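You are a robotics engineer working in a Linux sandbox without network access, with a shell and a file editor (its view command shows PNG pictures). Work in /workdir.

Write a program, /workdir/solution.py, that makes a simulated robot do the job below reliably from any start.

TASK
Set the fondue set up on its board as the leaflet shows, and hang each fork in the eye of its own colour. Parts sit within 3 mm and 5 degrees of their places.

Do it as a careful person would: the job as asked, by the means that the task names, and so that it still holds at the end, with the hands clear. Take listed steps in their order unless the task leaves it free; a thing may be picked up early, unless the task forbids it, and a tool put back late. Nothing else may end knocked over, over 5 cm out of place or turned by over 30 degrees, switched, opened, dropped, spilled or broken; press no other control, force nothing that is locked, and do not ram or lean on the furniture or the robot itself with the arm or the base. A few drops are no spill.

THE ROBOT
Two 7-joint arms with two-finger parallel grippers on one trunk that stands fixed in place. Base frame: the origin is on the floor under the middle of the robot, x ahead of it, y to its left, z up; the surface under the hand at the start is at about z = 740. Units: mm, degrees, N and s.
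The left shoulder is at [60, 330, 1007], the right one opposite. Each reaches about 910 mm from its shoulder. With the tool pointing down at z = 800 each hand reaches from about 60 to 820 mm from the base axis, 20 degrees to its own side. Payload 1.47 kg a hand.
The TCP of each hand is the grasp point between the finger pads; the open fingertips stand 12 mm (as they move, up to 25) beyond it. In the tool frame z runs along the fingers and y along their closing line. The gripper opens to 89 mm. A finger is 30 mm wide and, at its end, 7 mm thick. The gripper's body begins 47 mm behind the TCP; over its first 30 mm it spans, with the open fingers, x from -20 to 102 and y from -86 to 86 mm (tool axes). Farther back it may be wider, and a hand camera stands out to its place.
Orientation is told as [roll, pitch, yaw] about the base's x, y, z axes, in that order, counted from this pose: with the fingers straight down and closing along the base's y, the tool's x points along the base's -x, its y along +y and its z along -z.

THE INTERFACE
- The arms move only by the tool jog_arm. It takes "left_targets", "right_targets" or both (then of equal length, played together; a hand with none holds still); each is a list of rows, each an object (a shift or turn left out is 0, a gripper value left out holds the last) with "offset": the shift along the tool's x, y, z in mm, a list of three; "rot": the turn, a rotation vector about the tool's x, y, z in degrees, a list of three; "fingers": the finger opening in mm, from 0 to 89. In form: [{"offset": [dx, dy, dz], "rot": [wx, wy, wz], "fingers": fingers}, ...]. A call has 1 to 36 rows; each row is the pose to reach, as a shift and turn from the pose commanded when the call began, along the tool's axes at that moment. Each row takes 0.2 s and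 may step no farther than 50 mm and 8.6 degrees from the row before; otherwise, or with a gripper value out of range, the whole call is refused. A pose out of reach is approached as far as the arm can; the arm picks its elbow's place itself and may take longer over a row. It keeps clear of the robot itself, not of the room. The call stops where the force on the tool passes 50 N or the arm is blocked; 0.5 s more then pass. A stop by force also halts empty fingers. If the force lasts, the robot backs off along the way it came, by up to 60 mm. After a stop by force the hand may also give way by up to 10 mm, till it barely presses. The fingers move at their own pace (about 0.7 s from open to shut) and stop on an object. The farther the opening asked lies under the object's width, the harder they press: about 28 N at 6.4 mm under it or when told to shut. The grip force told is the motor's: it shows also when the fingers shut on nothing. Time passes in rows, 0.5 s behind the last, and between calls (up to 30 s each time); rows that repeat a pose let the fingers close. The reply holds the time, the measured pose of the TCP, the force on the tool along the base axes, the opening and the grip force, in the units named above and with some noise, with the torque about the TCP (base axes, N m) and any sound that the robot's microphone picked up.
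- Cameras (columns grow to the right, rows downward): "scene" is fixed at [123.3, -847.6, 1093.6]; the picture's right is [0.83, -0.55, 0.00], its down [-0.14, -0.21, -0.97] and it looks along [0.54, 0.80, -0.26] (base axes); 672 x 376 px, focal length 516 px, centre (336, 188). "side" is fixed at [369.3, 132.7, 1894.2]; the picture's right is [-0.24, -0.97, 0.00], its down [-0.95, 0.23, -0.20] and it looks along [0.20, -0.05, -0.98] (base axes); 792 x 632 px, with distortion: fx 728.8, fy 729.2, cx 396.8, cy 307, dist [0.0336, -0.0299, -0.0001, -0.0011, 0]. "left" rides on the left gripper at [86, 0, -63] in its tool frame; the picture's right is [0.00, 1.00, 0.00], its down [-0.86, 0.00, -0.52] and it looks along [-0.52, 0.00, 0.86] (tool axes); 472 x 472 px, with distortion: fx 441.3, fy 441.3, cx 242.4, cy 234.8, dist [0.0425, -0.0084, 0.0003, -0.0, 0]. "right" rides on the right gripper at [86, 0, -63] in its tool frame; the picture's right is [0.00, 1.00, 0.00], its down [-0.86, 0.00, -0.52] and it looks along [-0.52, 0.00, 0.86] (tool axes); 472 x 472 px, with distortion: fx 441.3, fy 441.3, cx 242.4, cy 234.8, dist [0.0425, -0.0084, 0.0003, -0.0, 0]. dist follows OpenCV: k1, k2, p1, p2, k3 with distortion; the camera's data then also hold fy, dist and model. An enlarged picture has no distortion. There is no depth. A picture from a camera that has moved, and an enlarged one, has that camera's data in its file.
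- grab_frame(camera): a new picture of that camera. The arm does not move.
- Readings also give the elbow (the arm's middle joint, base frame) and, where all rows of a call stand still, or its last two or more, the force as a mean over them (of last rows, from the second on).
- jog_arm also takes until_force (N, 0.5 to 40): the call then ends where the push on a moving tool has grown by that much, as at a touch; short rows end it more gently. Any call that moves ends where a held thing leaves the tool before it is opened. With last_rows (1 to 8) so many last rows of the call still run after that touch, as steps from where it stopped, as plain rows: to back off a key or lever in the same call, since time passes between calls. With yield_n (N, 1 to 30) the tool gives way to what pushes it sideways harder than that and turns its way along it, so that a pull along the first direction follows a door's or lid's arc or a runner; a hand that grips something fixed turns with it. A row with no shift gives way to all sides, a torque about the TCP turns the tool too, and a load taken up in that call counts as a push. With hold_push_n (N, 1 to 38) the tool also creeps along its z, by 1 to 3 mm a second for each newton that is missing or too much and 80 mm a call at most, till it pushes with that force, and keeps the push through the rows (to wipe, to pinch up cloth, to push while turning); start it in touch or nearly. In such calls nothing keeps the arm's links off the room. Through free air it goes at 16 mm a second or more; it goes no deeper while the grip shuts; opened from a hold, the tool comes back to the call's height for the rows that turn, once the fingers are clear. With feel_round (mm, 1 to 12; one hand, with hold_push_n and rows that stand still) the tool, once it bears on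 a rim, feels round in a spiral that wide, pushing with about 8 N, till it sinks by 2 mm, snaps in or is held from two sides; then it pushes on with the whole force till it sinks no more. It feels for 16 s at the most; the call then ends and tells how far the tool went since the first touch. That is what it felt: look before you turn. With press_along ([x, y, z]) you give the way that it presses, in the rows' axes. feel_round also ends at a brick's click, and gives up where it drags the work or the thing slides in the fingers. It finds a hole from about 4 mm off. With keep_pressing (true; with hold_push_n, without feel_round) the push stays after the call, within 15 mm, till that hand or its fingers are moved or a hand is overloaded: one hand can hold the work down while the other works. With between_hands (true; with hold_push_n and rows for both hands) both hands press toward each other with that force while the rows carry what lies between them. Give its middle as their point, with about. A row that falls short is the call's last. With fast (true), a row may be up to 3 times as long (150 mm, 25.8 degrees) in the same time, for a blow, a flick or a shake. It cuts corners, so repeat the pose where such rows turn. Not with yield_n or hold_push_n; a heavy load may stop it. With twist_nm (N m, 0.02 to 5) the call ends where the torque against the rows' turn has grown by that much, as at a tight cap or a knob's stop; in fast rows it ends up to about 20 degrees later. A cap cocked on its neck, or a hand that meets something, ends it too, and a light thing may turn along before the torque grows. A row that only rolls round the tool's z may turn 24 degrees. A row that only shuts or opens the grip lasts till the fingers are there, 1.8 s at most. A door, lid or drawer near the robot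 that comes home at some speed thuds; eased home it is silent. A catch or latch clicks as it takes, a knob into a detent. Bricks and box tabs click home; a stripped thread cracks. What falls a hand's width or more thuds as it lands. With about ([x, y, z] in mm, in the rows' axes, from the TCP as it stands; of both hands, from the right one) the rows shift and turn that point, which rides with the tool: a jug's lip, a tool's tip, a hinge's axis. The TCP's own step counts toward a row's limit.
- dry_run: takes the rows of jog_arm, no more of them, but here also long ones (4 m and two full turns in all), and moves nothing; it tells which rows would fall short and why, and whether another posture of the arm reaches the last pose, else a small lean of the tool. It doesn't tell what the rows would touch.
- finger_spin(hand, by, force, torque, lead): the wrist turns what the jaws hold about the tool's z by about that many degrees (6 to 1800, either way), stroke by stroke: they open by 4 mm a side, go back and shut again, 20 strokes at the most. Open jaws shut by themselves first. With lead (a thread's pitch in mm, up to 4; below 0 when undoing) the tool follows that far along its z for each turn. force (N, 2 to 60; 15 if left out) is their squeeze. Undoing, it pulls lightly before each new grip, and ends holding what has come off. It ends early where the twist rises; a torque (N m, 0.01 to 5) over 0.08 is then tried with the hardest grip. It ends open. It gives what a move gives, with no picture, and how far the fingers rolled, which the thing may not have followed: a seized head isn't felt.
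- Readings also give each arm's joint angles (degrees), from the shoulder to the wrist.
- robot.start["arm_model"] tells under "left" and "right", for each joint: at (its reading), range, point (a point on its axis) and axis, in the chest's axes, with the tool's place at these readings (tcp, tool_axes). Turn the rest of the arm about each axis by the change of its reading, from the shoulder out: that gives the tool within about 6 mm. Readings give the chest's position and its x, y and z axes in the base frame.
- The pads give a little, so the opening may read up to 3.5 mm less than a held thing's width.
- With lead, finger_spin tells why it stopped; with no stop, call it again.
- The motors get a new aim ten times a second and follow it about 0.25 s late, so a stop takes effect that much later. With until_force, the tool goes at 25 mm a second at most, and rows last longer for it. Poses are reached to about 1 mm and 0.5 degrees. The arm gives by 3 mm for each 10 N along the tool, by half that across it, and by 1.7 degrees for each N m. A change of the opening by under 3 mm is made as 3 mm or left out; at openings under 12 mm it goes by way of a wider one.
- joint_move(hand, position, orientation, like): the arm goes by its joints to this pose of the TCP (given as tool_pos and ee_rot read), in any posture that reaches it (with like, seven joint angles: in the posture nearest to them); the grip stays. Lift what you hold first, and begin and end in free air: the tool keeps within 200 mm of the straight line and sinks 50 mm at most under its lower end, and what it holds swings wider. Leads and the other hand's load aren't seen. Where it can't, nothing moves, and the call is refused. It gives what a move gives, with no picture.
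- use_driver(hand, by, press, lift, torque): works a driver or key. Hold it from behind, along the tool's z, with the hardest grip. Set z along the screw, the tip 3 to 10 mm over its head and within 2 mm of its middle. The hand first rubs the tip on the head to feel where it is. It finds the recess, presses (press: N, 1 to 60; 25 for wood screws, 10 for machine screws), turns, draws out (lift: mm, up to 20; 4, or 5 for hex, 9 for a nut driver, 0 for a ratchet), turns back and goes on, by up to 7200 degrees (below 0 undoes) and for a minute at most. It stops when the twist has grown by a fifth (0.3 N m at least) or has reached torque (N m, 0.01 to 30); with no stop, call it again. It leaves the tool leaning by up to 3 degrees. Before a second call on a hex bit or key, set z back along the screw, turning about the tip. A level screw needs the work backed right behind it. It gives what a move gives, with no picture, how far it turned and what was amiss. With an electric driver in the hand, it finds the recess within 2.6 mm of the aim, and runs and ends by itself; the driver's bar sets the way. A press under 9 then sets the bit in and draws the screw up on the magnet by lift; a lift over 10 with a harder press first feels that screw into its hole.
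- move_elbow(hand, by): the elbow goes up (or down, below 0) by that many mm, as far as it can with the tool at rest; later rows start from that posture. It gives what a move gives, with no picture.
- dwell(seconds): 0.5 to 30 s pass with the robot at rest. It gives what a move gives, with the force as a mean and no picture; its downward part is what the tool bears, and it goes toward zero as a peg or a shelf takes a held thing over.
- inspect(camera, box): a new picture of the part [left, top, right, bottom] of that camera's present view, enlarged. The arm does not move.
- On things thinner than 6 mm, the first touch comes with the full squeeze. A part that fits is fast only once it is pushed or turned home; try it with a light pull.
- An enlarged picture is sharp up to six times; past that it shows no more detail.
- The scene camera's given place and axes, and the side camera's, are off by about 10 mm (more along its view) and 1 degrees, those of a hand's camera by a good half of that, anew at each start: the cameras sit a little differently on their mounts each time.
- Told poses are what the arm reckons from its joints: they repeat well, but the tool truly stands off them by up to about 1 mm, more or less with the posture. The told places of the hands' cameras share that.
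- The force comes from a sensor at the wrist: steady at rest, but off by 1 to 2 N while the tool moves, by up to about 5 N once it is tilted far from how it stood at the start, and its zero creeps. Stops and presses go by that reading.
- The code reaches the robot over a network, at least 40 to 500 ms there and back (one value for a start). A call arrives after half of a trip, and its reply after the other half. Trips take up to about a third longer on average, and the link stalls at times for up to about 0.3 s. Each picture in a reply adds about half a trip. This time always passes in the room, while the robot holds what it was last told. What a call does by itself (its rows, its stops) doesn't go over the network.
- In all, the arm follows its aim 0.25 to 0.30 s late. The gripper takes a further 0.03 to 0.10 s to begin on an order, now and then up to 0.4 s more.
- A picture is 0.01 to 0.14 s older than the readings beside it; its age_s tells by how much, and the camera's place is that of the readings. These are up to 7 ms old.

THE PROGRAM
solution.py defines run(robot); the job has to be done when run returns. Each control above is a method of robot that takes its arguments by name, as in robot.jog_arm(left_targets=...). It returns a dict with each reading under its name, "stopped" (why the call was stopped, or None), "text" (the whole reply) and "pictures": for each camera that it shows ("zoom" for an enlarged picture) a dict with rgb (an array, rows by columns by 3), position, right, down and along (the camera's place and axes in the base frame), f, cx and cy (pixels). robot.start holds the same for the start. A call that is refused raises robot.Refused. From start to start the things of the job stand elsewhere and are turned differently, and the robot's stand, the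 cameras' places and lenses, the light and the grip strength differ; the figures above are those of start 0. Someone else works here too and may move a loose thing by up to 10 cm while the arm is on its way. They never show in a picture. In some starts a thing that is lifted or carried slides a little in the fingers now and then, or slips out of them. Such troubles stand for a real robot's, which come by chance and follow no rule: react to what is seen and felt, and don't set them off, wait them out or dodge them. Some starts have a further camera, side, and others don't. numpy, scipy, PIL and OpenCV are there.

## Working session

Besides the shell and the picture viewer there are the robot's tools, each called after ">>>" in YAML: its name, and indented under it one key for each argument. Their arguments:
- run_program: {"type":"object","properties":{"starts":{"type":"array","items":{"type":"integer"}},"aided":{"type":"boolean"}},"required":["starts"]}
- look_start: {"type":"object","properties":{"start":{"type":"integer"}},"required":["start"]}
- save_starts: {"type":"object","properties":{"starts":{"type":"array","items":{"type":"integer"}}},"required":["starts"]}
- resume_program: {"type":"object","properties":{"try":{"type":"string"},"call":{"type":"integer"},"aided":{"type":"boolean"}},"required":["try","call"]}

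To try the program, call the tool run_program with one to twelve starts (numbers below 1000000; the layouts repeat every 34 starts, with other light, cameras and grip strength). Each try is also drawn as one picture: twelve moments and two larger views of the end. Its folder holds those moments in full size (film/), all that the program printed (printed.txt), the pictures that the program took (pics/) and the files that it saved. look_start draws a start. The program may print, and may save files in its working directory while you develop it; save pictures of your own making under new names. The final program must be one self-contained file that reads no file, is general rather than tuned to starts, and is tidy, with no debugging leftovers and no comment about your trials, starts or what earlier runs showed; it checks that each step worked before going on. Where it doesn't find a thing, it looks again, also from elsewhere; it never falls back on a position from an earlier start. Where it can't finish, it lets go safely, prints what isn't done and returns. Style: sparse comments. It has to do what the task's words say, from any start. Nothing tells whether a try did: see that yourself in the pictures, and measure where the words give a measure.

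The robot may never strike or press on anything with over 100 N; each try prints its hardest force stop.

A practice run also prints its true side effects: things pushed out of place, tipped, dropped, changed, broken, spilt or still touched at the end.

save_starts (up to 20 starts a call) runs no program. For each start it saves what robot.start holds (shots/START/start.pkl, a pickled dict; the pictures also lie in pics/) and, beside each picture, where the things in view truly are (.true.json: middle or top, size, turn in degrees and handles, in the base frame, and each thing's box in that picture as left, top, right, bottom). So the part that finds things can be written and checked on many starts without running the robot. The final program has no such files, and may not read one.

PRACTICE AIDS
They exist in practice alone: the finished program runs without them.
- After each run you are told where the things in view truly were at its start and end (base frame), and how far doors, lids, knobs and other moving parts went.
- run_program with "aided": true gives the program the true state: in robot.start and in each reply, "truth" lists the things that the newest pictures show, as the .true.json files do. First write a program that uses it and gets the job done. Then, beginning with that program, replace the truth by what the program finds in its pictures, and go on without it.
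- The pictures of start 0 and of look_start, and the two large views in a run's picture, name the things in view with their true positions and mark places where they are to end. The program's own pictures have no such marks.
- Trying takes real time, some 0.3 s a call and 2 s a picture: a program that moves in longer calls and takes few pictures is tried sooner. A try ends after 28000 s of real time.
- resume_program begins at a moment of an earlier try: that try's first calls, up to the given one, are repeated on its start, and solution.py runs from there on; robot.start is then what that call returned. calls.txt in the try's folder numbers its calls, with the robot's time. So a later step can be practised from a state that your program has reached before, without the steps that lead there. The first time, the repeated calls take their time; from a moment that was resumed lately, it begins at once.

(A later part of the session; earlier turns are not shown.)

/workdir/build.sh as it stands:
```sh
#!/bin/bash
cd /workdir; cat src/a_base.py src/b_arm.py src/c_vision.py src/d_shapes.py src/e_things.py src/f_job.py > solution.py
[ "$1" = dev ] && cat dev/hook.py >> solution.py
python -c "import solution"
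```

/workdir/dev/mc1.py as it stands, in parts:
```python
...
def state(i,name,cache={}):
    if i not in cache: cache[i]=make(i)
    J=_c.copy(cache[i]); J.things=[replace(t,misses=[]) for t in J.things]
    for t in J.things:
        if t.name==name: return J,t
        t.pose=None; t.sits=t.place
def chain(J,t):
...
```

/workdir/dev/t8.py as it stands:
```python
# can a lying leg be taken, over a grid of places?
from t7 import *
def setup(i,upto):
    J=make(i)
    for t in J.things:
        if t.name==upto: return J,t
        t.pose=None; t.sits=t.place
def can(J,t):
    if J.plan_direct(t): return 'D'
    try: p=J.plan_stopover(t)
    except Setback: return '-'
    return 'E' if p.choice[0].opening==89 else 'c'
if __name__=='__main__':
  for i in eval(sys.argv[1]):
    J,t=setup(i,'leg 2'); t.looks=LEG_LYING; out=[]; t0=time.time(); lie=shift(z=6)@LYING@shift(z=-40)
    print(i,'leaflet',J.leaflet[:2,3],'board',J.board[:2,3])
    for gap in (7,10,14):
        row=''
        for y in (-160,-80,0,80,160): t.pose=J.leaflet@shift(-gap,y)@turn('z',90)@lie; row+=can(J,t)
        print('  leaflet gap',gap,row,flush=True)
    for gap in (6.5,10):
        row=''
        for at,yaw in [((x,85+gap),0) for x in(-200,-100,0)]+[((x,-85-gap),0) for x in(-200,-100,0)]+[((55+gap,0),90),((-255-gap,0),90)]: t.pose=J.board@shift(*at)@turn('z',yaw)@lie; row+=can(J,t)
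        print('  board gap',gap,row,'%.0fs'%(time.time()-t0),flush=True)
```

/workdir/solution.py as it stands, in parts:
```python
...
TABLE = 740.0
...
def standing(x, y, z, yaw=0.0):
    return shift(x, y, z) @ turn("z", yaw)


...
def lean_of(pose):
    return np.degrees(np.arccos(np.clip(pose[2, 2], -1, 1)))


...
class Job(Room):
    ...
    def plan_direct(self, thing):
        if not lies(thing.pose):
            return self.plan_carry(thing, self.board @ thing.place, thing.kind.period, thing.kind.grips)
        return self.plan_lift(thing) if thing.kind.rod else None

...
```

```bash
cd /workdir && ./build.sh && grep -c "dev logging" solution.py; awk 'length>120' src/*.py; diff dev/final_v14.py solution.py; cd dev && cat > mv6.py <<'EOF'
from mc1 import *
J,t=state(28,'snuffer'); t.pose=standing(723,-324,TABLE,0); p=J.plan_direct(t)
print('layout 28 spot:',p and (p.hand.name,round(180-lean_of(p.choice[0].pose)),round(float(p.margin))),chain(J,t))
row=[]
for i in range(34):
    J,t=state(i,'snuffer'); p=J.plan_direct(t); row.append('%d:%s'%(i,p and round(180-lean_of(p.choice[0].pose))))
print(' '.join(row))
EOF
OMP_NUM_THREADS=1 python mv6.py
```

```text
0
1158a1159,1165
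> def knob_grips():
>     """Grips on the snuffer. The flat ones reach farthest; their lower corners go past the short knob."""
>     flat = [Grip(0.35 * tilt, turn("z", bearing) @ shift(8) @ pinch(0, tilt, 12, 23, 15.5), 15.5, 32)
>             for bearing in range(-180, 180, 15) for tilt in (54, 60, 65)]
>     return round_grips(12, 23, 15.5, 32, (0, 12, 24, 36, 46)) + flat
> 
> 
1345c1352
<     snuffer = Kind(SNUFFER, 19, (0, 24), 11, 6, round_grips(12, 23, 15.5, 32, (0, 12, 24, 36, 46)),
---
>     snuffer = Kind(SNUFFER, 19, (0, 24), 11, 6, knob_grips(),
1670a1678,1680
>         if offset(views[-1].camera, first.camera) < 50:  # that hand does not get round it
>             with suppress(OutOfReach):
>                 views[-1] = self.view_of(target, distance, [first.hand.other], 45 * first.hand.side, 58)
1905a1916,1917
>         # On its slat the ring can be gripped aslant, which reaches farther.
>         slats = [shift(x, y, TABLE + 12) for x, y, *_ in thing.holder if kind.shape is RING]
1909c1921
<             for goal in self.free_spots(thing, to, start):
---
>             for goal in [slat for slat in slats if offset(slat, start) > 20] + self.free_spots(thing, to, start):
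layout 28 spot: ('right', 0, 30) D
0:12 1:0 2:12 3:12 4:12 5:0 6:36 7:36 8:12 9:12 10:12 11:12 12:36 13:12 14:24 15:24 16:12 17:12 18:12 19:24 20:24 21:0 22:24 23:36 24:12 25:0 26:24 27:24 28:24 29:12 30:0 31:24 32:0 33:24
```

```bash
cd /workdir && cp solution.py dev/final_v15.py && cp -r src dev/src_v15 && tail -14 solution.py
```

```text
            print("The ring's slat could not be put back.")


def run(robot):
    job = Job(robot)
    try:
        job.work()
    except Setback as setback:
        print("Stopped:", setback)
    for hand in sorted(job.hands, key=lambda hand: hand in job.parked):
        with suppress(Setback):
            job.park(hand)
    undone = [thing.name for thing in job.things if thing.sits is None] if job.things else ["everything"]
    print("Not done: " + ", ".join(undone) if undone else "The fondue set is up.")
```

>>> run_program:
  starts: [794,795,796,797,798,799,800,801,802,803,804,805]

```text
start 794: the program ran to its end; ended at 814 s after 463 calls; force stops 0; side effects: none; picture: runs/057_start794/film.png
truly, at the start (base frame, mm): fondue board middle [660.0, 50.0, 812.0], turned -90.0 degrees; stove leg middle [703.0, -191.0, 785.0], turned -88.0 degrees; stove leg middle [704.0, -231.0, 785.0], turned -88.0 degrees; stove leg middle [705.0, -271.0, 785.0], turned -88.0 degrees; burner bowl middle [494.0, 113.0, 753.0], turned 41.0 degrees; fuel tin middle [482.0, 14.0, 756.0], turned -123.0 degrees; burner cover middle [513.0, -89.0, 747.0], turned -169.0 degrees; burner snuffer middle [866.0, -232.0, 752.0], turned 147.0 degrees; stove ring middle [492.0, 298.0, 756.0], turned -77.0 degrees; fondue pot middle [561.0, 507.0, 775.0], turned 123.0 degrees; splash guard middle [669.0, 314.0,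 753.0], turned -90.0 degrees; red fondue fork middle [479.0, -296.0, 761.0], turned -92.0 degrees; yellow fondue fork middle [483.0, -194.0, 761.0], turned -92.0 degrees; green fondue fork middle [477.0, -364.0, 761.0], turned -92.0 degrees; blue fondue fork middle [481.0, -262.0, 761.0], turned -92.0 degrees; white fondue fork middle [482.0, -228.0, 761.0], turned -92.0 degrees
truly, at the end (base frame, mm): fondue board middle [660.0, 50.0, 812.0], turned -90.0 degrees; stove leg middle [722.0, 112.0, 800.0], turned -37.0 degrees; stove leg middle [629.0, 166.0, 800.0], turned -56.0 degrees; stove leg middle [629.0, 58.0, 800.0], turned -90.0 degrees; burner bowl middle [660.0, 112.0, 773.0], turned 48.0 degrees; fuel tin middle [660.0, 112.0, 780.0], turned -105.0 degrees; burner cover middle [660.0, 112.0, 793.0], turned 155.0 degrees; burner snuffer middle [660.0, 112.0, 806.0], turned 176.0 degrees; stove ring middle [670.0, 112.0, 834.0], turned -90.0 degrees; fondue pot middle [629.0, 112.0, 864.0], turned -90.0 degrees; splash guard middle [661.0, 111.0, 901.0], turned -109.0 degrees; red fondue fork middle [661.0, -85.0, 862.0], turned 112.0 degrees; yellow fondue fork middle [691.0, -68.0, 862.0], turned 128.0 degrees; green fondue fork middle [691.0, -32.0, 862.0], turned 131.0 degrees; blue fondue fork middle [661.0, -13.0, 862.0], turned 103.0 degrees; white fondue fork middle [629.0, -30.0, 862.0], turned 133.0 degrees
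The fondue set is up.

start 795: the program ran to its end; ended at 1159 s after 636 calls; force stops 0; side effects: none; picture: runs/057_start795/film.png
truly, at the start (base frame, mm): fondue board middle [660.0, -50.0, 812.0], turned -90.0 degrees; stove leg middle [757.0, -279.0, 785.0], turned -100.0 degrees; stove leg middle [750.0, -318.0, 785.0], turned -100.0 degrees; stove leg middle [742.0, -357.0, 785.0], turned -100.0 degrees; burner bowl middle [464.0, 79.0, 753.0], turned -122.0 degrees; fuel tin middle [528.0, -197.0, 756.0], turned 92.0 degrees; burner cover middle [435.0, -153.0, 747.0], turned 155.0 degrees; burner snuffer middle [605.0, -509.0, 752.0], turned -169.0 degrees; stove ring middle [529.0, 233.0, 756.0], turned -90.0 degrees; fondue pot middle [833.0, 451.0, 775.0], turned 155.0 degrees; splash guard middle [711.0, 204.0, 753.0], turned -91.0 degrees; red fondue fork middle [578.0, -366.0, 761.0], turned -85.0 degrees; yellow fondue fork middle [569.0, -265.0, 761.0], turned -85.0 degrees; green fondue fork middle [583.0, -434.0, 761.0], turned -85.0 degrees; blue fondue fork middle [575.0, -332.0, 761.0], turned -85.0 degrees; white fondue fork middle [572.0, -299.0, 761.0], turned -85.0 degrees
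truly, at the end (base frame, mm): fondue board middle [660.0, -50.0, 812.0], turned -90.0 degrees; stove leg middle [722.0, 12.0, 800.0], turned -17.0 degrees; stove leg middle [629.0, 66.0, 800.0], turned -66.0 degrees; stove leg middle [629.0, -41.0, 800.0], turned -131.0 degrees; burner bowl middle [660.0, 12.0, 773.0], turned -118.0 degrees; fuel tin middle [660.0, 12.0, 780.0], turned 83.0 degrees; burner cover middle [661.0, 12.0, 793.0], turned 130.0 degrees; burner snuffer middle [661.0, 12.0, 806.0], turned -121.0 degrees; stove ring middle [670.0, 12.0, 834.0], turned -90.0 degrees; fondue pot middle [630.0, 12.0, 865.0], turned -89.0 degrees; splash guard middle [661.0, 12.0, 902.0], turned -108.0 degrees; red fondue fork middle [660.0, -186.0, 862.0], turned 103.0 degrees; yellow fondue fork middle [691.0, -168.0, 862.0], turned 120.0 degrees; green fondue fork middle [692.0, -132.0, 862.0], turned 92.0 degrees; blue fondue fork middle [660.0, -113.0, 862.0], turned 110.0 degrees; white fondue fork middle [629.0, -132.0, 862.0], turned 94.0 degrees
The fondue set is up.

start 796: the program ran to its end; ended at 853 s after 473 calls; force stops 0; side effects: none; picture: runs/057_start796/film.png
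truly, at the start (base frame, mm): fondue board middle [635.0, 48.0, 812.0], turned -92.0 degrees; stove leg middle [702.0, -168.0, 785.0], turned -94.0 degrees; stove leg middle [700.0, -208.0, 785.0], turned -94.0 degrees; stove leg middle [697.0, -248.0, 785.0], turned -94.0 degrees; burner bowl middle [448.0, 98.0, 753.0], turned 0.0 degrees; fuel tin middle [452.0, -85.0, 756.0], turned 172.0 degrees; burner cover middle [435.0, -5.0, 747.0], turned 106.0 degrees; burner snuffer middle [830.0, -361.0, 752.0], turned -180.0 degrees; stove ring middle [446.0, 313.0, 756.0], turned -84.0 degrees; fondue pot middle [754.0, 519.0, 775.0], turned 75.0 degrees; splash guard middle [649.0, 297.0, 753.0], turned -92.0 degrees; red fondue fork middle [511.0, -264.0, 761.0], turned -66.0 degrees; yellow fondue fork middle [470.0, -171.0, 761.0], turned -66.0 degrees; green fondue fork middle [539.0, -326.0, 761.0], turned -66.0 degrees; blue fondue fork middle [497.0, -233.0, 761.0], turned -66.0 degrees; white fondue fork middle [484.0, -202.0, 761.0], turned -66.0 degrees
truly, at the end (base frame, mm): fondue board middle [635.0, 48.0, 812.0], turned -92.0 degrees; stove leg middle [699.0, 108.0, 800.0], turned -133.0 degrees; stove leg middle [608.0, 165.0, 800.0], turned -93.0 degrees; stove leg middle [605.0, 58.0, 800.0], turned -126.0 degrees; burner bowl middle [637.0, 110.0, 773.0], turned 10.0 degrees; fuel tin middle [637.0, 110.0, 780.0], turned 169.0 degrees; burner cover middle [638.0, 109.0, 793.0], turned 118.0 degrees; burner snuffer middle [638.0, 110.0, 806.0], turned -140.0 degrees; stove ring middle [647.0, 110.0, 834.0], turned -92.0 degrees; fondue pot middle [607.0, 111.0, 864.0], turned -91.0 degrees; splash guard middle [638.0, 110.0, 901.0],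 turned -50.0 degrees; red fondue fork middle [631.0, -88.0, 862.0], turned 98.0 degrees; yellow fondue fork middle [663.0, -71.0, 862.0], turned 86.0 degrees; green fondue fork middle [664.0, -34.0, 862.0], turned 101.0 degrees; blue fondue fork middle [634.0, -18.0, 862.0], turned 44.0 degrees; white fondue fork middle [602.0, -33.0, 862.0], turned 56.0 degrees
The fondue set is up.

start 797: the program ran to its end; ended at 863 s after 460 calls; force stops 0; side effects: none; picture: runs/057_start797/film.png
truly, at the start (base frame, mm): fondue board middle [715.0, -54.0, 812.0], turned -91.0 degrees; stove leg middle [762.0, -259.0, 785.0], turned -96.0 degrees; stove leg middle [757.0, -299.0, 785.0], turned -96.0 degrees; stove leg middle [753.0, -339.0, 785.0], turned -96.0 degrees; burner bowl middle [469.0, 19.0, 753.0], turned -21.0 degrees; fuel tin middle [571.0, -64.0, 756.0], turned -8.0 degrees; burner cover middle [543.0, -142.0, 747.0], turned 72.0 degrees; burner snuffer middle [671.0, -503.0, 752.0], turned 179.0 degrees; stove ring middle [518.0, 151.0, 756.0], turned -85.0 degrees; fondue pot middle [661.0, 451.0, 775.0], turned -56.0 degrees; splash guard middle [727.0, 231.0, 753.0], turned -73.0 degrees; red fondue fork middle [566.0, -366.0, 761.0], turned -72.0 degrees; yellow fondue fork middle [535.0, -268.0, 761.0], turned -72.0 degrees; green fondue fork middle [586.0, -430.0, 761.0], turned -72.0 degrees; blue fondue fork middle [555.0, -333.0, 761.0], turned -72.0 degrees; white fondue fork middle [545.0, -301.0, 761.0], turned -72.0 degrees
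truly, at the end (base frame, mm): fondue board middle [715.0, -54.0, 812.0], turned -91.0 degrees; stove leg middle [779.0, 7.0, 800.0], turned -106.0 degrees; stove leg middle [686.0, 62.0, 800.0], turned -37.0 degrees; stove leg middle [685.0, -45.0, 800.0], turned -101.0 degrees; burner bowl middle [717.0, 8.0, 773.0], turned -10.0 degrees; fuel tin middle [717.0, 8.0, 780.0], turned 4.0 degrees; burner cover middle [717.0, 8.0, 793.0], turned 88.0 degrees; burner snuffer middle [717.0, 9.0, 806.0], turned -138.0 degrees; stove ring middle [727.0, 8.0, 834.0], turned -91.0 degrees; fondue pot middle [686.0, 8.0, 864.0], turned -90.0 degrees; splash guard middle [718.0, 7.0, 901.0], turned -91.0 degrees; red fondue fork middle [712.0, -190.0, 862.0], turned 87.0 degrees; yellow fondue fork middle [745.0, -172.0, 862.0], turned 88.0 degrees; green fondue fork middle [745.0, -136.0, 862.0], turned 91.0 degrees; blue fondue fork middle [714.0, -117.0, 862.0], turned 93.0 degrees; white fondue fork middle [683.0, -135.0, 862.0], turned 93.0 degrees
The fondue set is up.

start 798: the program ran to its end; ended at 846 s after 469 calls; force stops 0; side effects: none; picture: runs/057_start798/film.png
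truly, at the start (base frame, mm): fondue board middle [642.0, -5.0, 812.0], turned -91.0 degrees; stove leg middle [681.0, -218.0, 785.0], turned -87.0 degrees; stove leg middle [683.0, -258.0, 785.0], turned -87.0 degrees; stove leg middle [686.0, -298.0, 785.0], turned -87.0 degrees; burner bowl middle [471.0, -138.0, 753.0], turned -21.0 degrees; fuel tin middle [358.0, -11.0, 756.0], turned -151.0 degrees; burner cover middle [442.0, 22.0, 747.0], turned 84.0 degrees; burner snuffer middle [662.0, -388.0, 752.0], turned 35.0 degrees; stove ring middle [467.0, 201.0, 756.0], turned -88.0 degrees; fondue pot middle [617.0, 474.0, 775.0], turned 66.0 degrees; splash guard middle [654.0, 239.0, 753.0], turned -91.0 degrees; red fondue fork middle [505.0, -338.0, 761.0], turned -95.0 degrees; yellow fondue fork middle [514.0, -237.0, 761.0], turned -95.0 degrees; green fondue fork middle [499.0, -406.0, 761.0], turned -95.0 degrees; blue fondue fork middle [508.0, -305.0, 761.0], turned -95.0 degrees; white fondue fork middle [511.0, -271.0, 761.0], turned -95.0 degrees
truly, at the end (base frame, mm): fondue board middle [642.0, -5.0, 812.0], turned -91.0 degrees; stove leg middle [705.0, 55.0, 800.0], turned -126.0 degrees; stove leg middle [613.0, 111.0, 800.0], turned -55.0 degrees; stove leg middle [612.0, 4.0, 800.0], turned -89.0 degrees; burner bowl middle [643.0, 57.0, 773.0], turned -27.0 degrees; fuel tin middle [643.0, 56.0, 780.0], turned -127.0 degrees; burner cover middle [643.0, 57.0, 793.0], turned 97.0 degrees; burner snuffer middle [643.0, 58.0, 806.0], turned 74.0 degrees; stove ring middle [653.0, 57.0, 834.0], turned -91.0 degrees; fondue pot middle [612.0, 57.0, 865.0], turned -90.0 degrees; splash guard middle [643.0, 56.0, 902.0], turned -108.0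 degrees; red fondue fork middle [641.0, -141.0, 862.0], turned 123.0 degrees; yellow fondue fork middle [671.0, -123.0, 862.0], turned 123.0 degrees; green fondue fork middle [672.0, -88.0, 862.0], turned 126.0 degrees; blue fondue fork middle [641.0, -69.0, 862.0], turned 99.0 degrees; white fondue fork middle [610.0, -87.0, 862.0], turned 129.0 degrees
The fondue set is up.

start 799: the program did not end by itself; ended at 50 s after 35 calls; force stops 0; side effects: none; picture: runs/057_start799/film.png
truly, at the start (base frame, mm): fondue board middle [579.0, 37.0, 812.0], turned -90.0 degrees; stove leg middle [671.0, -190.0, 785.0], turned -96.0 degrees; stove leg middle [667.0, -230.0, 785.0], turned -96.0 degrees; stove leg middle [663.0, -270.0, 785.0], turned -96.0 degrees; burner bowl middle [338.0, 103.0, 753.0], turned -71.0 degrees; fuel tin middle [447.0, 136.0, 756.0], turned -169.0 degrees; burner cover middle [434.0, 42.0, 747.0], turned 112.0 degrees; burner snuffer middle [505.0, -437.0, 752.0], turned -87.0 degrees; stove ring middle [405.0, 274.0, 756.0], turned -89.0 degrees; fondue pot middle [671.0, 535.0, 775.0], turned 97.0 degrees; splash guard middle [592.0, 291.0, 753.0], turned -89.0 degrees; red fondue fork middle [443.0, -279.0, 761.0], turned -83.0 degrees; yellow fondue fork middle [430.0, -178.0, 761.0], turned -83.0 degrees; green fondue fork middle [451.0, -346.0, 761.0], turned -83.0 degrees; blue fondue fork middle [438.0, -245.0, 761.0], turned -83.0 degrees; white fondue fork middle [434.0, -211.0, 761.0], turned -83.0 degrees
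truly, at the end (base frame, mm): fondue board middle [579.0, 37.0, 812.0], turned -90.0 degrees; stove leg middle [671.0, -190.0, 785.0], turned -96.0 degrees; stove leg middle [667.0, -230.0, 785.0], turned -96.0 degrees; stove leg middle [663.0, -270.0, 785.0], turned -96.0 degrees; burner bowl middle [338.0, 103.0, 753.0], turned -71.0 degrees; fuel tin middle [447.0, 136.0, 756.0], turned -169.0 degrees; burner cover middle [434.0, 42.0, 747.0], turned 112.0 degrees; burner snuffer middle [505.0, -437.0, 752.0], turned -87.0 degrees; stove ring middle [405.0, 274.0, 756.0], turned -89.0 degrees; fondue pot middle [671.0, 535.0, 775.0], turned 97.0 degrees; splash guard middle [592.0, 291.0, 753.0], turned -89.0 degrees; red fondue fork middle [443.0, -279.0, 761.0], turned -83.0 degrees; yellow fondue fork middle [430.0, -178.0, 761.0], turned -83.0 degrees; green fondue fork middle [451.0, -346.0, 761.0], turned -83.0 degrees; blue fondue fork middle [438.0, -245.0, 761.0], turned -83.0 degrees; white fondue fork middle [434.0, -211.0, 761.0], turned -83.0 degrees

start 800: the program ran to its end; ended at 780 s after 461 calls; force stops 0; side effects: none; picture: runs/057_start800/film.png
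truly, at the start (base frame, mm): fondue board middle [663.0, -6.0, 812.0], turned -91.0 degrees; stove leg middle [709.0, -263.0, 785.0], turned -75.0 degrees; stove leg middle [719.0, -302.0, 785.0], turned -75.0 degrees; stove leg middle [729.0, -341.0, 785.0], turned -75.0 degrees; burner bowl middle [500.0, -18.0, 753.0], turned 176.0 degrees; fuel tin middle [414.0, -16.0, 756.0], turned -35.0 degrees; burner cover middle [489.0, -140.0, 747.0], turned -34.0 degrees; burner snuffer middle [812.0, -405.0, 752.0], turned -7.0 degrees; stove ring middle [472.0, 245.0, 756.0], turned -94.0 degrees; fondue pot middle [673.0, 507.0, 775.0], turned -159.0 degrees; splash guard middle [681.0, 283.0, 753.0], turned -100.0 degrees; red fondue fork middle [513.0, -357.0, 761.0], turned -88.0 degrees; yellow fondue fork middle [509.0, -255.0, 761.0], turned -88.0 degrees; green fondue fork middle [515.0, -425.0, 761.0], turned -88.0 degrees; blue fondue fork middle [511.0, -323.0, 761.0], turned -88.0 degrees; white fondue fork middle [510.0, -289.0, 761.0], turned -88.0 degrees
truly, at the end (base frame, mm): fondue board middle [663.0, -6.0, 812.0], turned -91.0 degrees; stove leg middle [725.0, 55.0, 800.0], turned -51.0 degrees; stove leg middle [633.0, 110.0, 800.0], turned -40.0 degrees; stove leg middle [631.0, 3.0, 800.0], turned -74.0 degrees; burner bowl middle [664.0, 55.0, 773.0], turned -170.0 degrees; fuel tin middle [664.0, 55.0, 780.0], turned -11.0 degrees; burner cover middle [664.0, 55.0, 793.0], turned -40.0 degrees; burner snuffer middle [664.0, 56.0, 806.0], turned 31.0 degrees; stove ring middle [673.0, 56.0, 834.0], turned -91.0 degrees; fondue pot middle [633.0, 55.0, 864.0], turned -90.0 degrees; splash guard middle [665.0, 55.0, 901.0], turned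 -120.0 degrees; red fondue fork middle [661.0, -142.0, 862.0], turned 123.0 degrees; yellow fondue fork middle [693.0, -125.0, 862.0], turned 93.0 degrees; green fondue fork middle [692.0, -88.0, 862.0], turned 95.0 degrees; blue fondue fork middle [662.0, -70.0, 862.0], turned 98.0 degrees; white fondue fork middle [631.0, -88.0, 862.0], turned 113.0 degrees
The fondue set is up.

start 801: the program ran to its end; ended at 1024 s after 567 calls; force stops 0; side effects: none; picture: runs/057_start801/film.png
truly, at the start (base frame, mm): fondue board middle [681.0, -61.0, 812.0], turned -90.0 degrees; stove leg middle [715.0, -285.0, 785.0], turned -90.0 degrees; stove leg middle [715.0, -325.0, 785.0], turned -90.0 degrees; stove leg middle [715.0, -365.0, 785.0], turned -90.0 degrees; burner bowl middle [536.0, 70.0, 753.0], turned 77.0 degrees; fuel tin middle [485.0, -230.0, 756.0], turned -4.0 degrees; burner cover middle [517.0, -134.0, 747.0], turned 125.0 degrees; burner snuffer middle [703.0, -482.0, 752.0], turned 6.0 degrees; stove ring middle [508.0, 222.0, 756.0], turned -77.0 degrees; fondue pot middle [611.0, 402.0, 775.0], turned -81.0 degrees; splash guard middle [679.0, 218.0, 753.0], turned -4.0 degrees; red fondue fork middle [565.0, -417.0, 761.0], turned -88.0 degrees; yellow fondue fork middle [562.0, -315.0, 761.0], turned -88.0 degrees; green fondue fork middle [568.0, -485.0, 761.0], turned -88.0 degrees; blue fondue fork middle [564.0, -383.0, 761.0], turned -88.0 degrees; white fondue fork middle [563.0, -349.0, 761.0], turned -88.0 degrees
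truly, at the end (base frame, mm): fondue board middle [681.0, -61.0, 812.0], turned -90.0 degrees; stove leg middle [743.0, 2.0, 800.0], turned -128.0 degrees; stove leg middle [650.0, 55.0, 800.0], turned -57.0 degrees; stove leg middle [650.0, -52.0, 800.0], turned -38.0 degrees; burner bowl middle [682.0, 1.0, 773.0], turned 76.0 degrees; fuel tin middle [682.0, 0.0, 780.0], turned 25.0 degrees; burner cover middle [682.0, 0.0, 793.0], turned 142.0 degrees; burner snuffer middle [682.0, 0.0, 806.0], turned 45.0 degrees; stove ring middle [691.0, 2.0, 834.0], turned -90.0 degrees; fondue pot middle [651.0, 1.0, 864.0], turned -89.0 degrees; splash guard middle [682.0, 1.0, 901.0], turned -18.0 degrees; red fondue fork middle [682.0, -197.0, 862.0], turned 102.0 degrees; yellow fondue fork middle [712.0, -179.0, 862.0], turned 88.0 degrees; green fondue fork middle [713.0, -143.0, 862.0], turned 91.0 degrees; blue fondue fork middle [682.0, -125.0, 862.0], turned 108.0 degrees; white fondue fork middle [652.0, -142.0, 862.0], turned 107.0 degrees
The fondue set is up.

start 802: the program ran to its end; ended at 765 s after 452 calls; force stops 0; side effects: none; picture: runs/057_start802/film.png
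truly, at the start (base frame, mm): fondue board middle [630.0, 43.0, 812.0], turned -87.0 degrees; stove leg middle [701.0, -176.0, 785.0], turned -74.0 degrees; stove leg middle [712.0, -214.0, 785.0], turned -74.0 degrees; stove leg middle [724.0, -253.0, 785.0], turned -74.0 degrees; burner bowl middle [398.0, 140.0, 753.0], turned 45.0 degrees; fuel tin middle [490.0, 55.0, 756.0], turned 77.0 degrees; burner cover middle [477.0, -101.0, 747.0], turned 50.0 degrees; burner snuffer middle [862.0, -252.0, 752.0], turned 56.0 degrees; stove ring middle [440.0, 310.0, 756.0], turned -63.0 degrees; fondue pot middle [749.0, 517.0, 775.0], turned 111.0 degrees; splash guard middle [635.0, 316.0, 753.0], turned -97.0 degrees; red fondue fork middle [554.0, -324.0, 761.0], turned -87.0 degrees; yellow fondue fork middle [550.0, -222.0, 761.0], turned -87.0 degrees; green fondue fork middle [558.0, -392.0, 761.0], turned -87.0 degrees; blue fondue fork middle [553.0, -290.0, 761.0], turned -87.0 degrees; white fondue fork middle [551.0, -256.0, 761.0], turned -87.0 degrees
truly, at the end (base frame, mm): fondue board middle [630.0, 43.0, 812.0], turned -87.0 degrees; stove leg middle [689.0, 109.0, 800.0], turned -53.0 degrees; stove leg middle [593.0, 157.0, 800.0], turned -41.0 degrees; stove leg middle [599.0, 50.0, 800.0], turned -75.0 degrees; burner bowl middle [627.0, 105.0, 773.0], turned 53.0 degrees; fuel tin middle [627.0, 104.0, 780.0], turned 87.0 degrees; burner cover middle [628.0, 105.0, 793.0], turned 14.0 degrees; burner snuffer middle [627.0, 105.0, 806.0], turned 88.0 degrees; stove ring middle [637.0, 106.0, 834.0], turned -87.0 degrees; fondue pot middle [597.0, 103.0, 864.0], turned -87.0 degrees; splash guard middle [628.0, 106.0, 901.0], turned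 -57.0 degrees; red fondue fork middle [638.0, -92.0, 862.0], turned 113.0 degrees; yellow fondue fork middle [668.0, -73.0, 862.0], turned 128.0 degrees; green fondue fork middle [667.0, -36.0, 862.0], turned 101.0 degrees; blue fondue fork middle [634.0, -20.0, 862.0], turned 118.0 degrees; white fondue fork middle [605.0, -40.0, 862.0], turned 118.0 degrees
The fondue set is up.

start 803: the program ran to its end; ended at 892 s after 452 calls; force stops 0; side effects: none; picture: runs/057_start803/film.png
truly, at the start (base frame, mm): fondue board middle [525.0, -57.0, 812.0], turned -85.0 degrees; stove leg middle [662.0, -286.0, 785.0], turned -85.0 degrees; stove leg middle [665.0, -325.0, 785.0], turned -85.0 degrees; stove leg middle [669.0, -365.0, 785.0], turned -85.0 degrees; burner bowl middle [351.0, 89.0, 753.0], turned -2.0 degrees; fuel tin middle [320.0, -307.0, 756.0], turned 128.0 degrees; burner cover middle [369.0, -143.0, 747.0], turned -100.0 degrees; burner snuffer middle [710.0, -482.0, 752.0], turned 102.0 degrees; stove ring middle [419.0, 208.0, 756.0], turned -91.0 degrees; fondue pot middle [561.0, 395.0, 775.0], turned -59.0 degrees; splash guard middle [581.0, 192.0, 753.0], turned -89.0 degrees; red fondue fork middle [466.0, -416.0, 761.0], turned -92.0 degrees; yellow fondue fork middle [469.0, -315.0, 761.0], turned -92.0 degrees; green fondue fork middle [463.0, -484.0, 761.0], turned -92.0 degrees; blue fondue fork middle [467.0, -382.0, 761.0], turned -92.0 degrees; white fondue fork middle [468.0, -349.0, 761.0], turned -92.0 degrees
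truly, at the end (base frame, mm): fondue board middle [525.0, -57.0, 812.0], turned -85.0 degrees; stove leg middle [581.0, 10.0, 800.0], turned -57.0 degrees; stove leg middle [484.0, 56.0, 800.0], turned -44.0 degrees; stove leg middle [493.0, -51.0, 800.0], turned -79.0 degrees; burner bowl middle [520.0, 5.0, 773.0], turned 2.0 degrees; fuel tin middle [520.0, 4.0, 780.0], turned 160.0 degrees; burner cover middle [520.0, 5.0, 793.0], turned -108.0 degrees; burner snuffer middle [521.0, 5.0, 806.0], turned 151.0 degrees; stove ring middle [529.0, 6.0, 834.0], turned -85.0 degrees; fondue pot middle [489.0, 2.0, 864.0], turned -85.0 degrees; splash guard middle [520.0, 4.0, 901.0], turned -110.0 degrees; red fondue fork middle [536.0, -193.0, 862.0], turned 121.0 degrees; yellow fondue fork middle [566.0, -173.0, 862.0], turned 107.0 degrees; green fondue fork middle [563.0, -136.0, 862.0], turned 96.0 degrees; blue fondue fork middle [531.0, -122.0, 862.0], turned 129.0 degrees; white fondue fork middle [501.0, -141.0, 862.0], turned 143.0 degrees
The fondue set is up.

start 804: the program ran to its end; ended at 1105 s after 578 calls; force stops 0; side effects: none; picture: runs/057_start804/film.png
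truly, at the start (base frame, mm): fondue board middle [714.0, 43.0, 812.0], turned 93.0 degrees; stove leg middle [766.0, -170.0, 785.0], turned -93.0 degrees; stove leg middle [764.0, -210.0, 785.0], turned -93.0 degrees; stove leg middle [762.0, -249.0, 785.0], turned -93.0 degrees; burner bowl middle [476.0, 121.0, 753.0], turned 97.0 degrees; fuel tin middle [556.0, -61.0, 756.0], turned -39.0 degrees; burner cover middle [461.0, 4.0, 747.0], turned 139.0 degrees; burner snuffer middle [813.0, -418.0, 752.0], turned 24.0 degrees; stove ring middle [516.0, 289.0, 756.0], turned -94.0 degrees; fondue pot middle [701.0, 523.0, 775.0], turned -159.0 degrees; splash guard middle [721.0, 291.0, 753.0], turned -85.0 degrees; red fondue fork middle [621.0, -310.0, 761.0], turned -88.0 degrees; yellow fondue fork middle [618.0, -208.0, 761.0], turned -88.0 degrees; green fondue fork middle [623.0, -378.0, 761.0], turned -88.0 degrees; blue fondue fork middle [620.0, -276.0, 761.0], turned -88.0 degrees; white fondue fork middle [619.0, -242.0, 761.0], turned -88.0 degrees
truly, at the end (base frame, mm): fondue board middle [714.0, 43.0, 812.0], turned 93.0 degrees; stove leg middle [744.0, 35.0, 800.0], turned -18.0 degrees; stove leg middle [750.0, -72.0, 800.0], turned -52.0 degrees; stove leg middle [654.0, -23.0, 800.0], turned -72.0 degrees; burner bowl middle [716.0, -20.0, 773.0], turned 126.0 degrees; fuel tin middle [717.0, -20.0, 780.0], turned -38.0 degrees; burner cover middle [717.0, -19.0, 793.0], turned 150.0 degrees; burner snuffer middle [717.0, -19.0, 806.0], turned 56.0 degrees; stove ring middle [721.0, -28.0, 834.0], turned -147.0 degrees; fondue pot middle [747.0, -19.0, 864.0], turned 93.0 degrees; splash guard middle [716.0, -19.0, 901.0], turned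 -109.0 degrees; red fondue fork middle [707.0, 178.0, 862.0], turned 129.0 degrees; yellow fondue fork middle [678.0, 160.0, 862.0], turned 143.0 degrees; green fondue fork middle [679.0, 124.0, 862.0], turned 142.0 degrees; blue fondue fork middle [712.0, 107.0, 862.0], turned 110.0 degrees; white fondue fork middle [741.0, 126.0, 862.0], turned 124.0 degrees
The fondue set is up.

start 805: the program ran to its end; ended at 782 s after 467 calls; force stops 0; side effects: none; picture: runs/057_start805/film.png
truly, at the start (base frame, mm): fondue board middle [610.0, 50.0, 812.0], turned -90.0 degrees; stove leg middle [677.0, -178.0, 785.0], turned -69.0 degrees; stove leg middle [691.0, -215.0, 785.0], turned -69.0 degrees; stove leg middle [705.0, -253.0, 785.0], turned -69.0 degrees; burner bowl middle [451.0, 85.0, 753.0], turned -33.0 degrees; fuel tin middle [393.0, -111.0, 756.0], turned 37.0 degrees; burner cover middle [446.0, -21.0, 747.0], turned -168.0 degrees; burner snuffer middle [868.0, -295.0, 752.0], turned 108.0 degrees; stove ring middle [426.0, 297.0, 756.0], turned -81.0 degrees; fondue pot middle [586.0, 496.0, 775.0], turned -73.0 degrees; splash guard middle [595.0, 304.0, 753.0], turned -83.0 degrees; red fondue fork middle [474.0, -288.0, 761.0], turned -85.0 degrees; yellow fondue fork middle [465.0, -186.0, 761.0], turned -85.0 degrees; green fondue fork middle [480.0, -355.0, 761.0], turned -85.0 degrees; blue fondue fork middle [471.0, -254.0, 761.0], turned -85.0 degrees; white fondue fork middle [468.0, -220.0, 761.0], turned -85.0 degrees
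truly, at the end (base frame, mm): fondue board middle [610.0, 50.0, 812.0], turned -90.0 degrees; stove leg middle [672.0, 112.0, 800.0], turned -48.0 degrees; stove leg middle [579.0, 166.0, 800.0], turned -36.0 degrees; stove leg middle [579.0, 59.0, 800.0], turned -69.0 degrees; burner bowl middle [611.0, 112.0, 773.0], turned -23.0 degrees; fuel tin middle [610.0, 112.0, 780.0], turned 68.0 degrees; burner cover middle [610.0, 112.0, 793.0], turned -147.0 degrees; burner snuffer middle [611.0, 112.0, 806.0], turned 144.0 degrees; stove ring middle [620.0, 112.0, 834.0], turned -90.0 degrees; fondue pot middle [579.0, 111.0, 864.0], turned -89.0 degrees; splash guard middle [610.0, 112.0, 901.0], turned -102.0 degrees; red fondue fork middle [610.0, -86.0, 862.0], turned 99.0 degrees; yellow fondue fork middle [642.0, -68.0, 862.0], turned 129.0 degrees; green fondue fork middle [642.0, -33.0, 862.0], turned 132.0 degrees; blue fondue fork middle [610.0, -15.0, 862.0], turned 105.0 degrees; white fondue fork middle [579.0, -31.0, 862.0], turned 105.0 degrees
The fondue set is up.
```

```bash
cd /workdir; ls runs | tail -20; ls runs/057_start799; cat runs/057_start799/printed.txt; cat runs/057_start799/calls.txt | tail -45; cmp solution.py dev/final_v15.py && echo same
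```

```text
055_start792
055_start793
056_start15
056_start19
056_start22
056_start26
056_start28
056_start7
057_start794
057_start795
057_start796
057_start797
057_start798
057_start799
057_start800
057_start801
057_start802
057_start803
057_start804
057_start805
calls.txt
film
film.png
pics
printed.txt
solution.py
1 3.2 s joint_move
2 6.4 s joint_move
3 7.8 s jog_arm
4 7.8 s grab_frame
5 9.3 s joint_move
6 10.7 s jog_arm
7 10.7 s grab_frame
8 13.4 s joint_move
9 14.8 s jog_arm
10 14.8 s grab_frame
11 16.4 s joint_move
12 17.8 s jog_arm
13 17.9 s grab_frame
14 20.6 s joint_move
15 22.0 s joint_move
16 23.4 s jog_arm
17 23.4 s grab_frame
18 24.8 s joint_move
19 26.2 s jog_arm
20 26.2 s grab_frame
21 28.8 s joint_move
22 30.2 s jog_arm
23 30.2 s grab_frame
24 31.6 s joint_move
25 33.0 s jog_arm
26 33.0 s grab_frame
27 39.2 s joint_move
28 40.6 s jog_arm
29 40.6 s grab_frame
30 44.0 s joint_move
31 45.4 s jog_arm
32 45.4 s grab_frame
33 48.9 s joint_move
34 50.3 s jog_arm
35 50.4 s grab_frame
same
```

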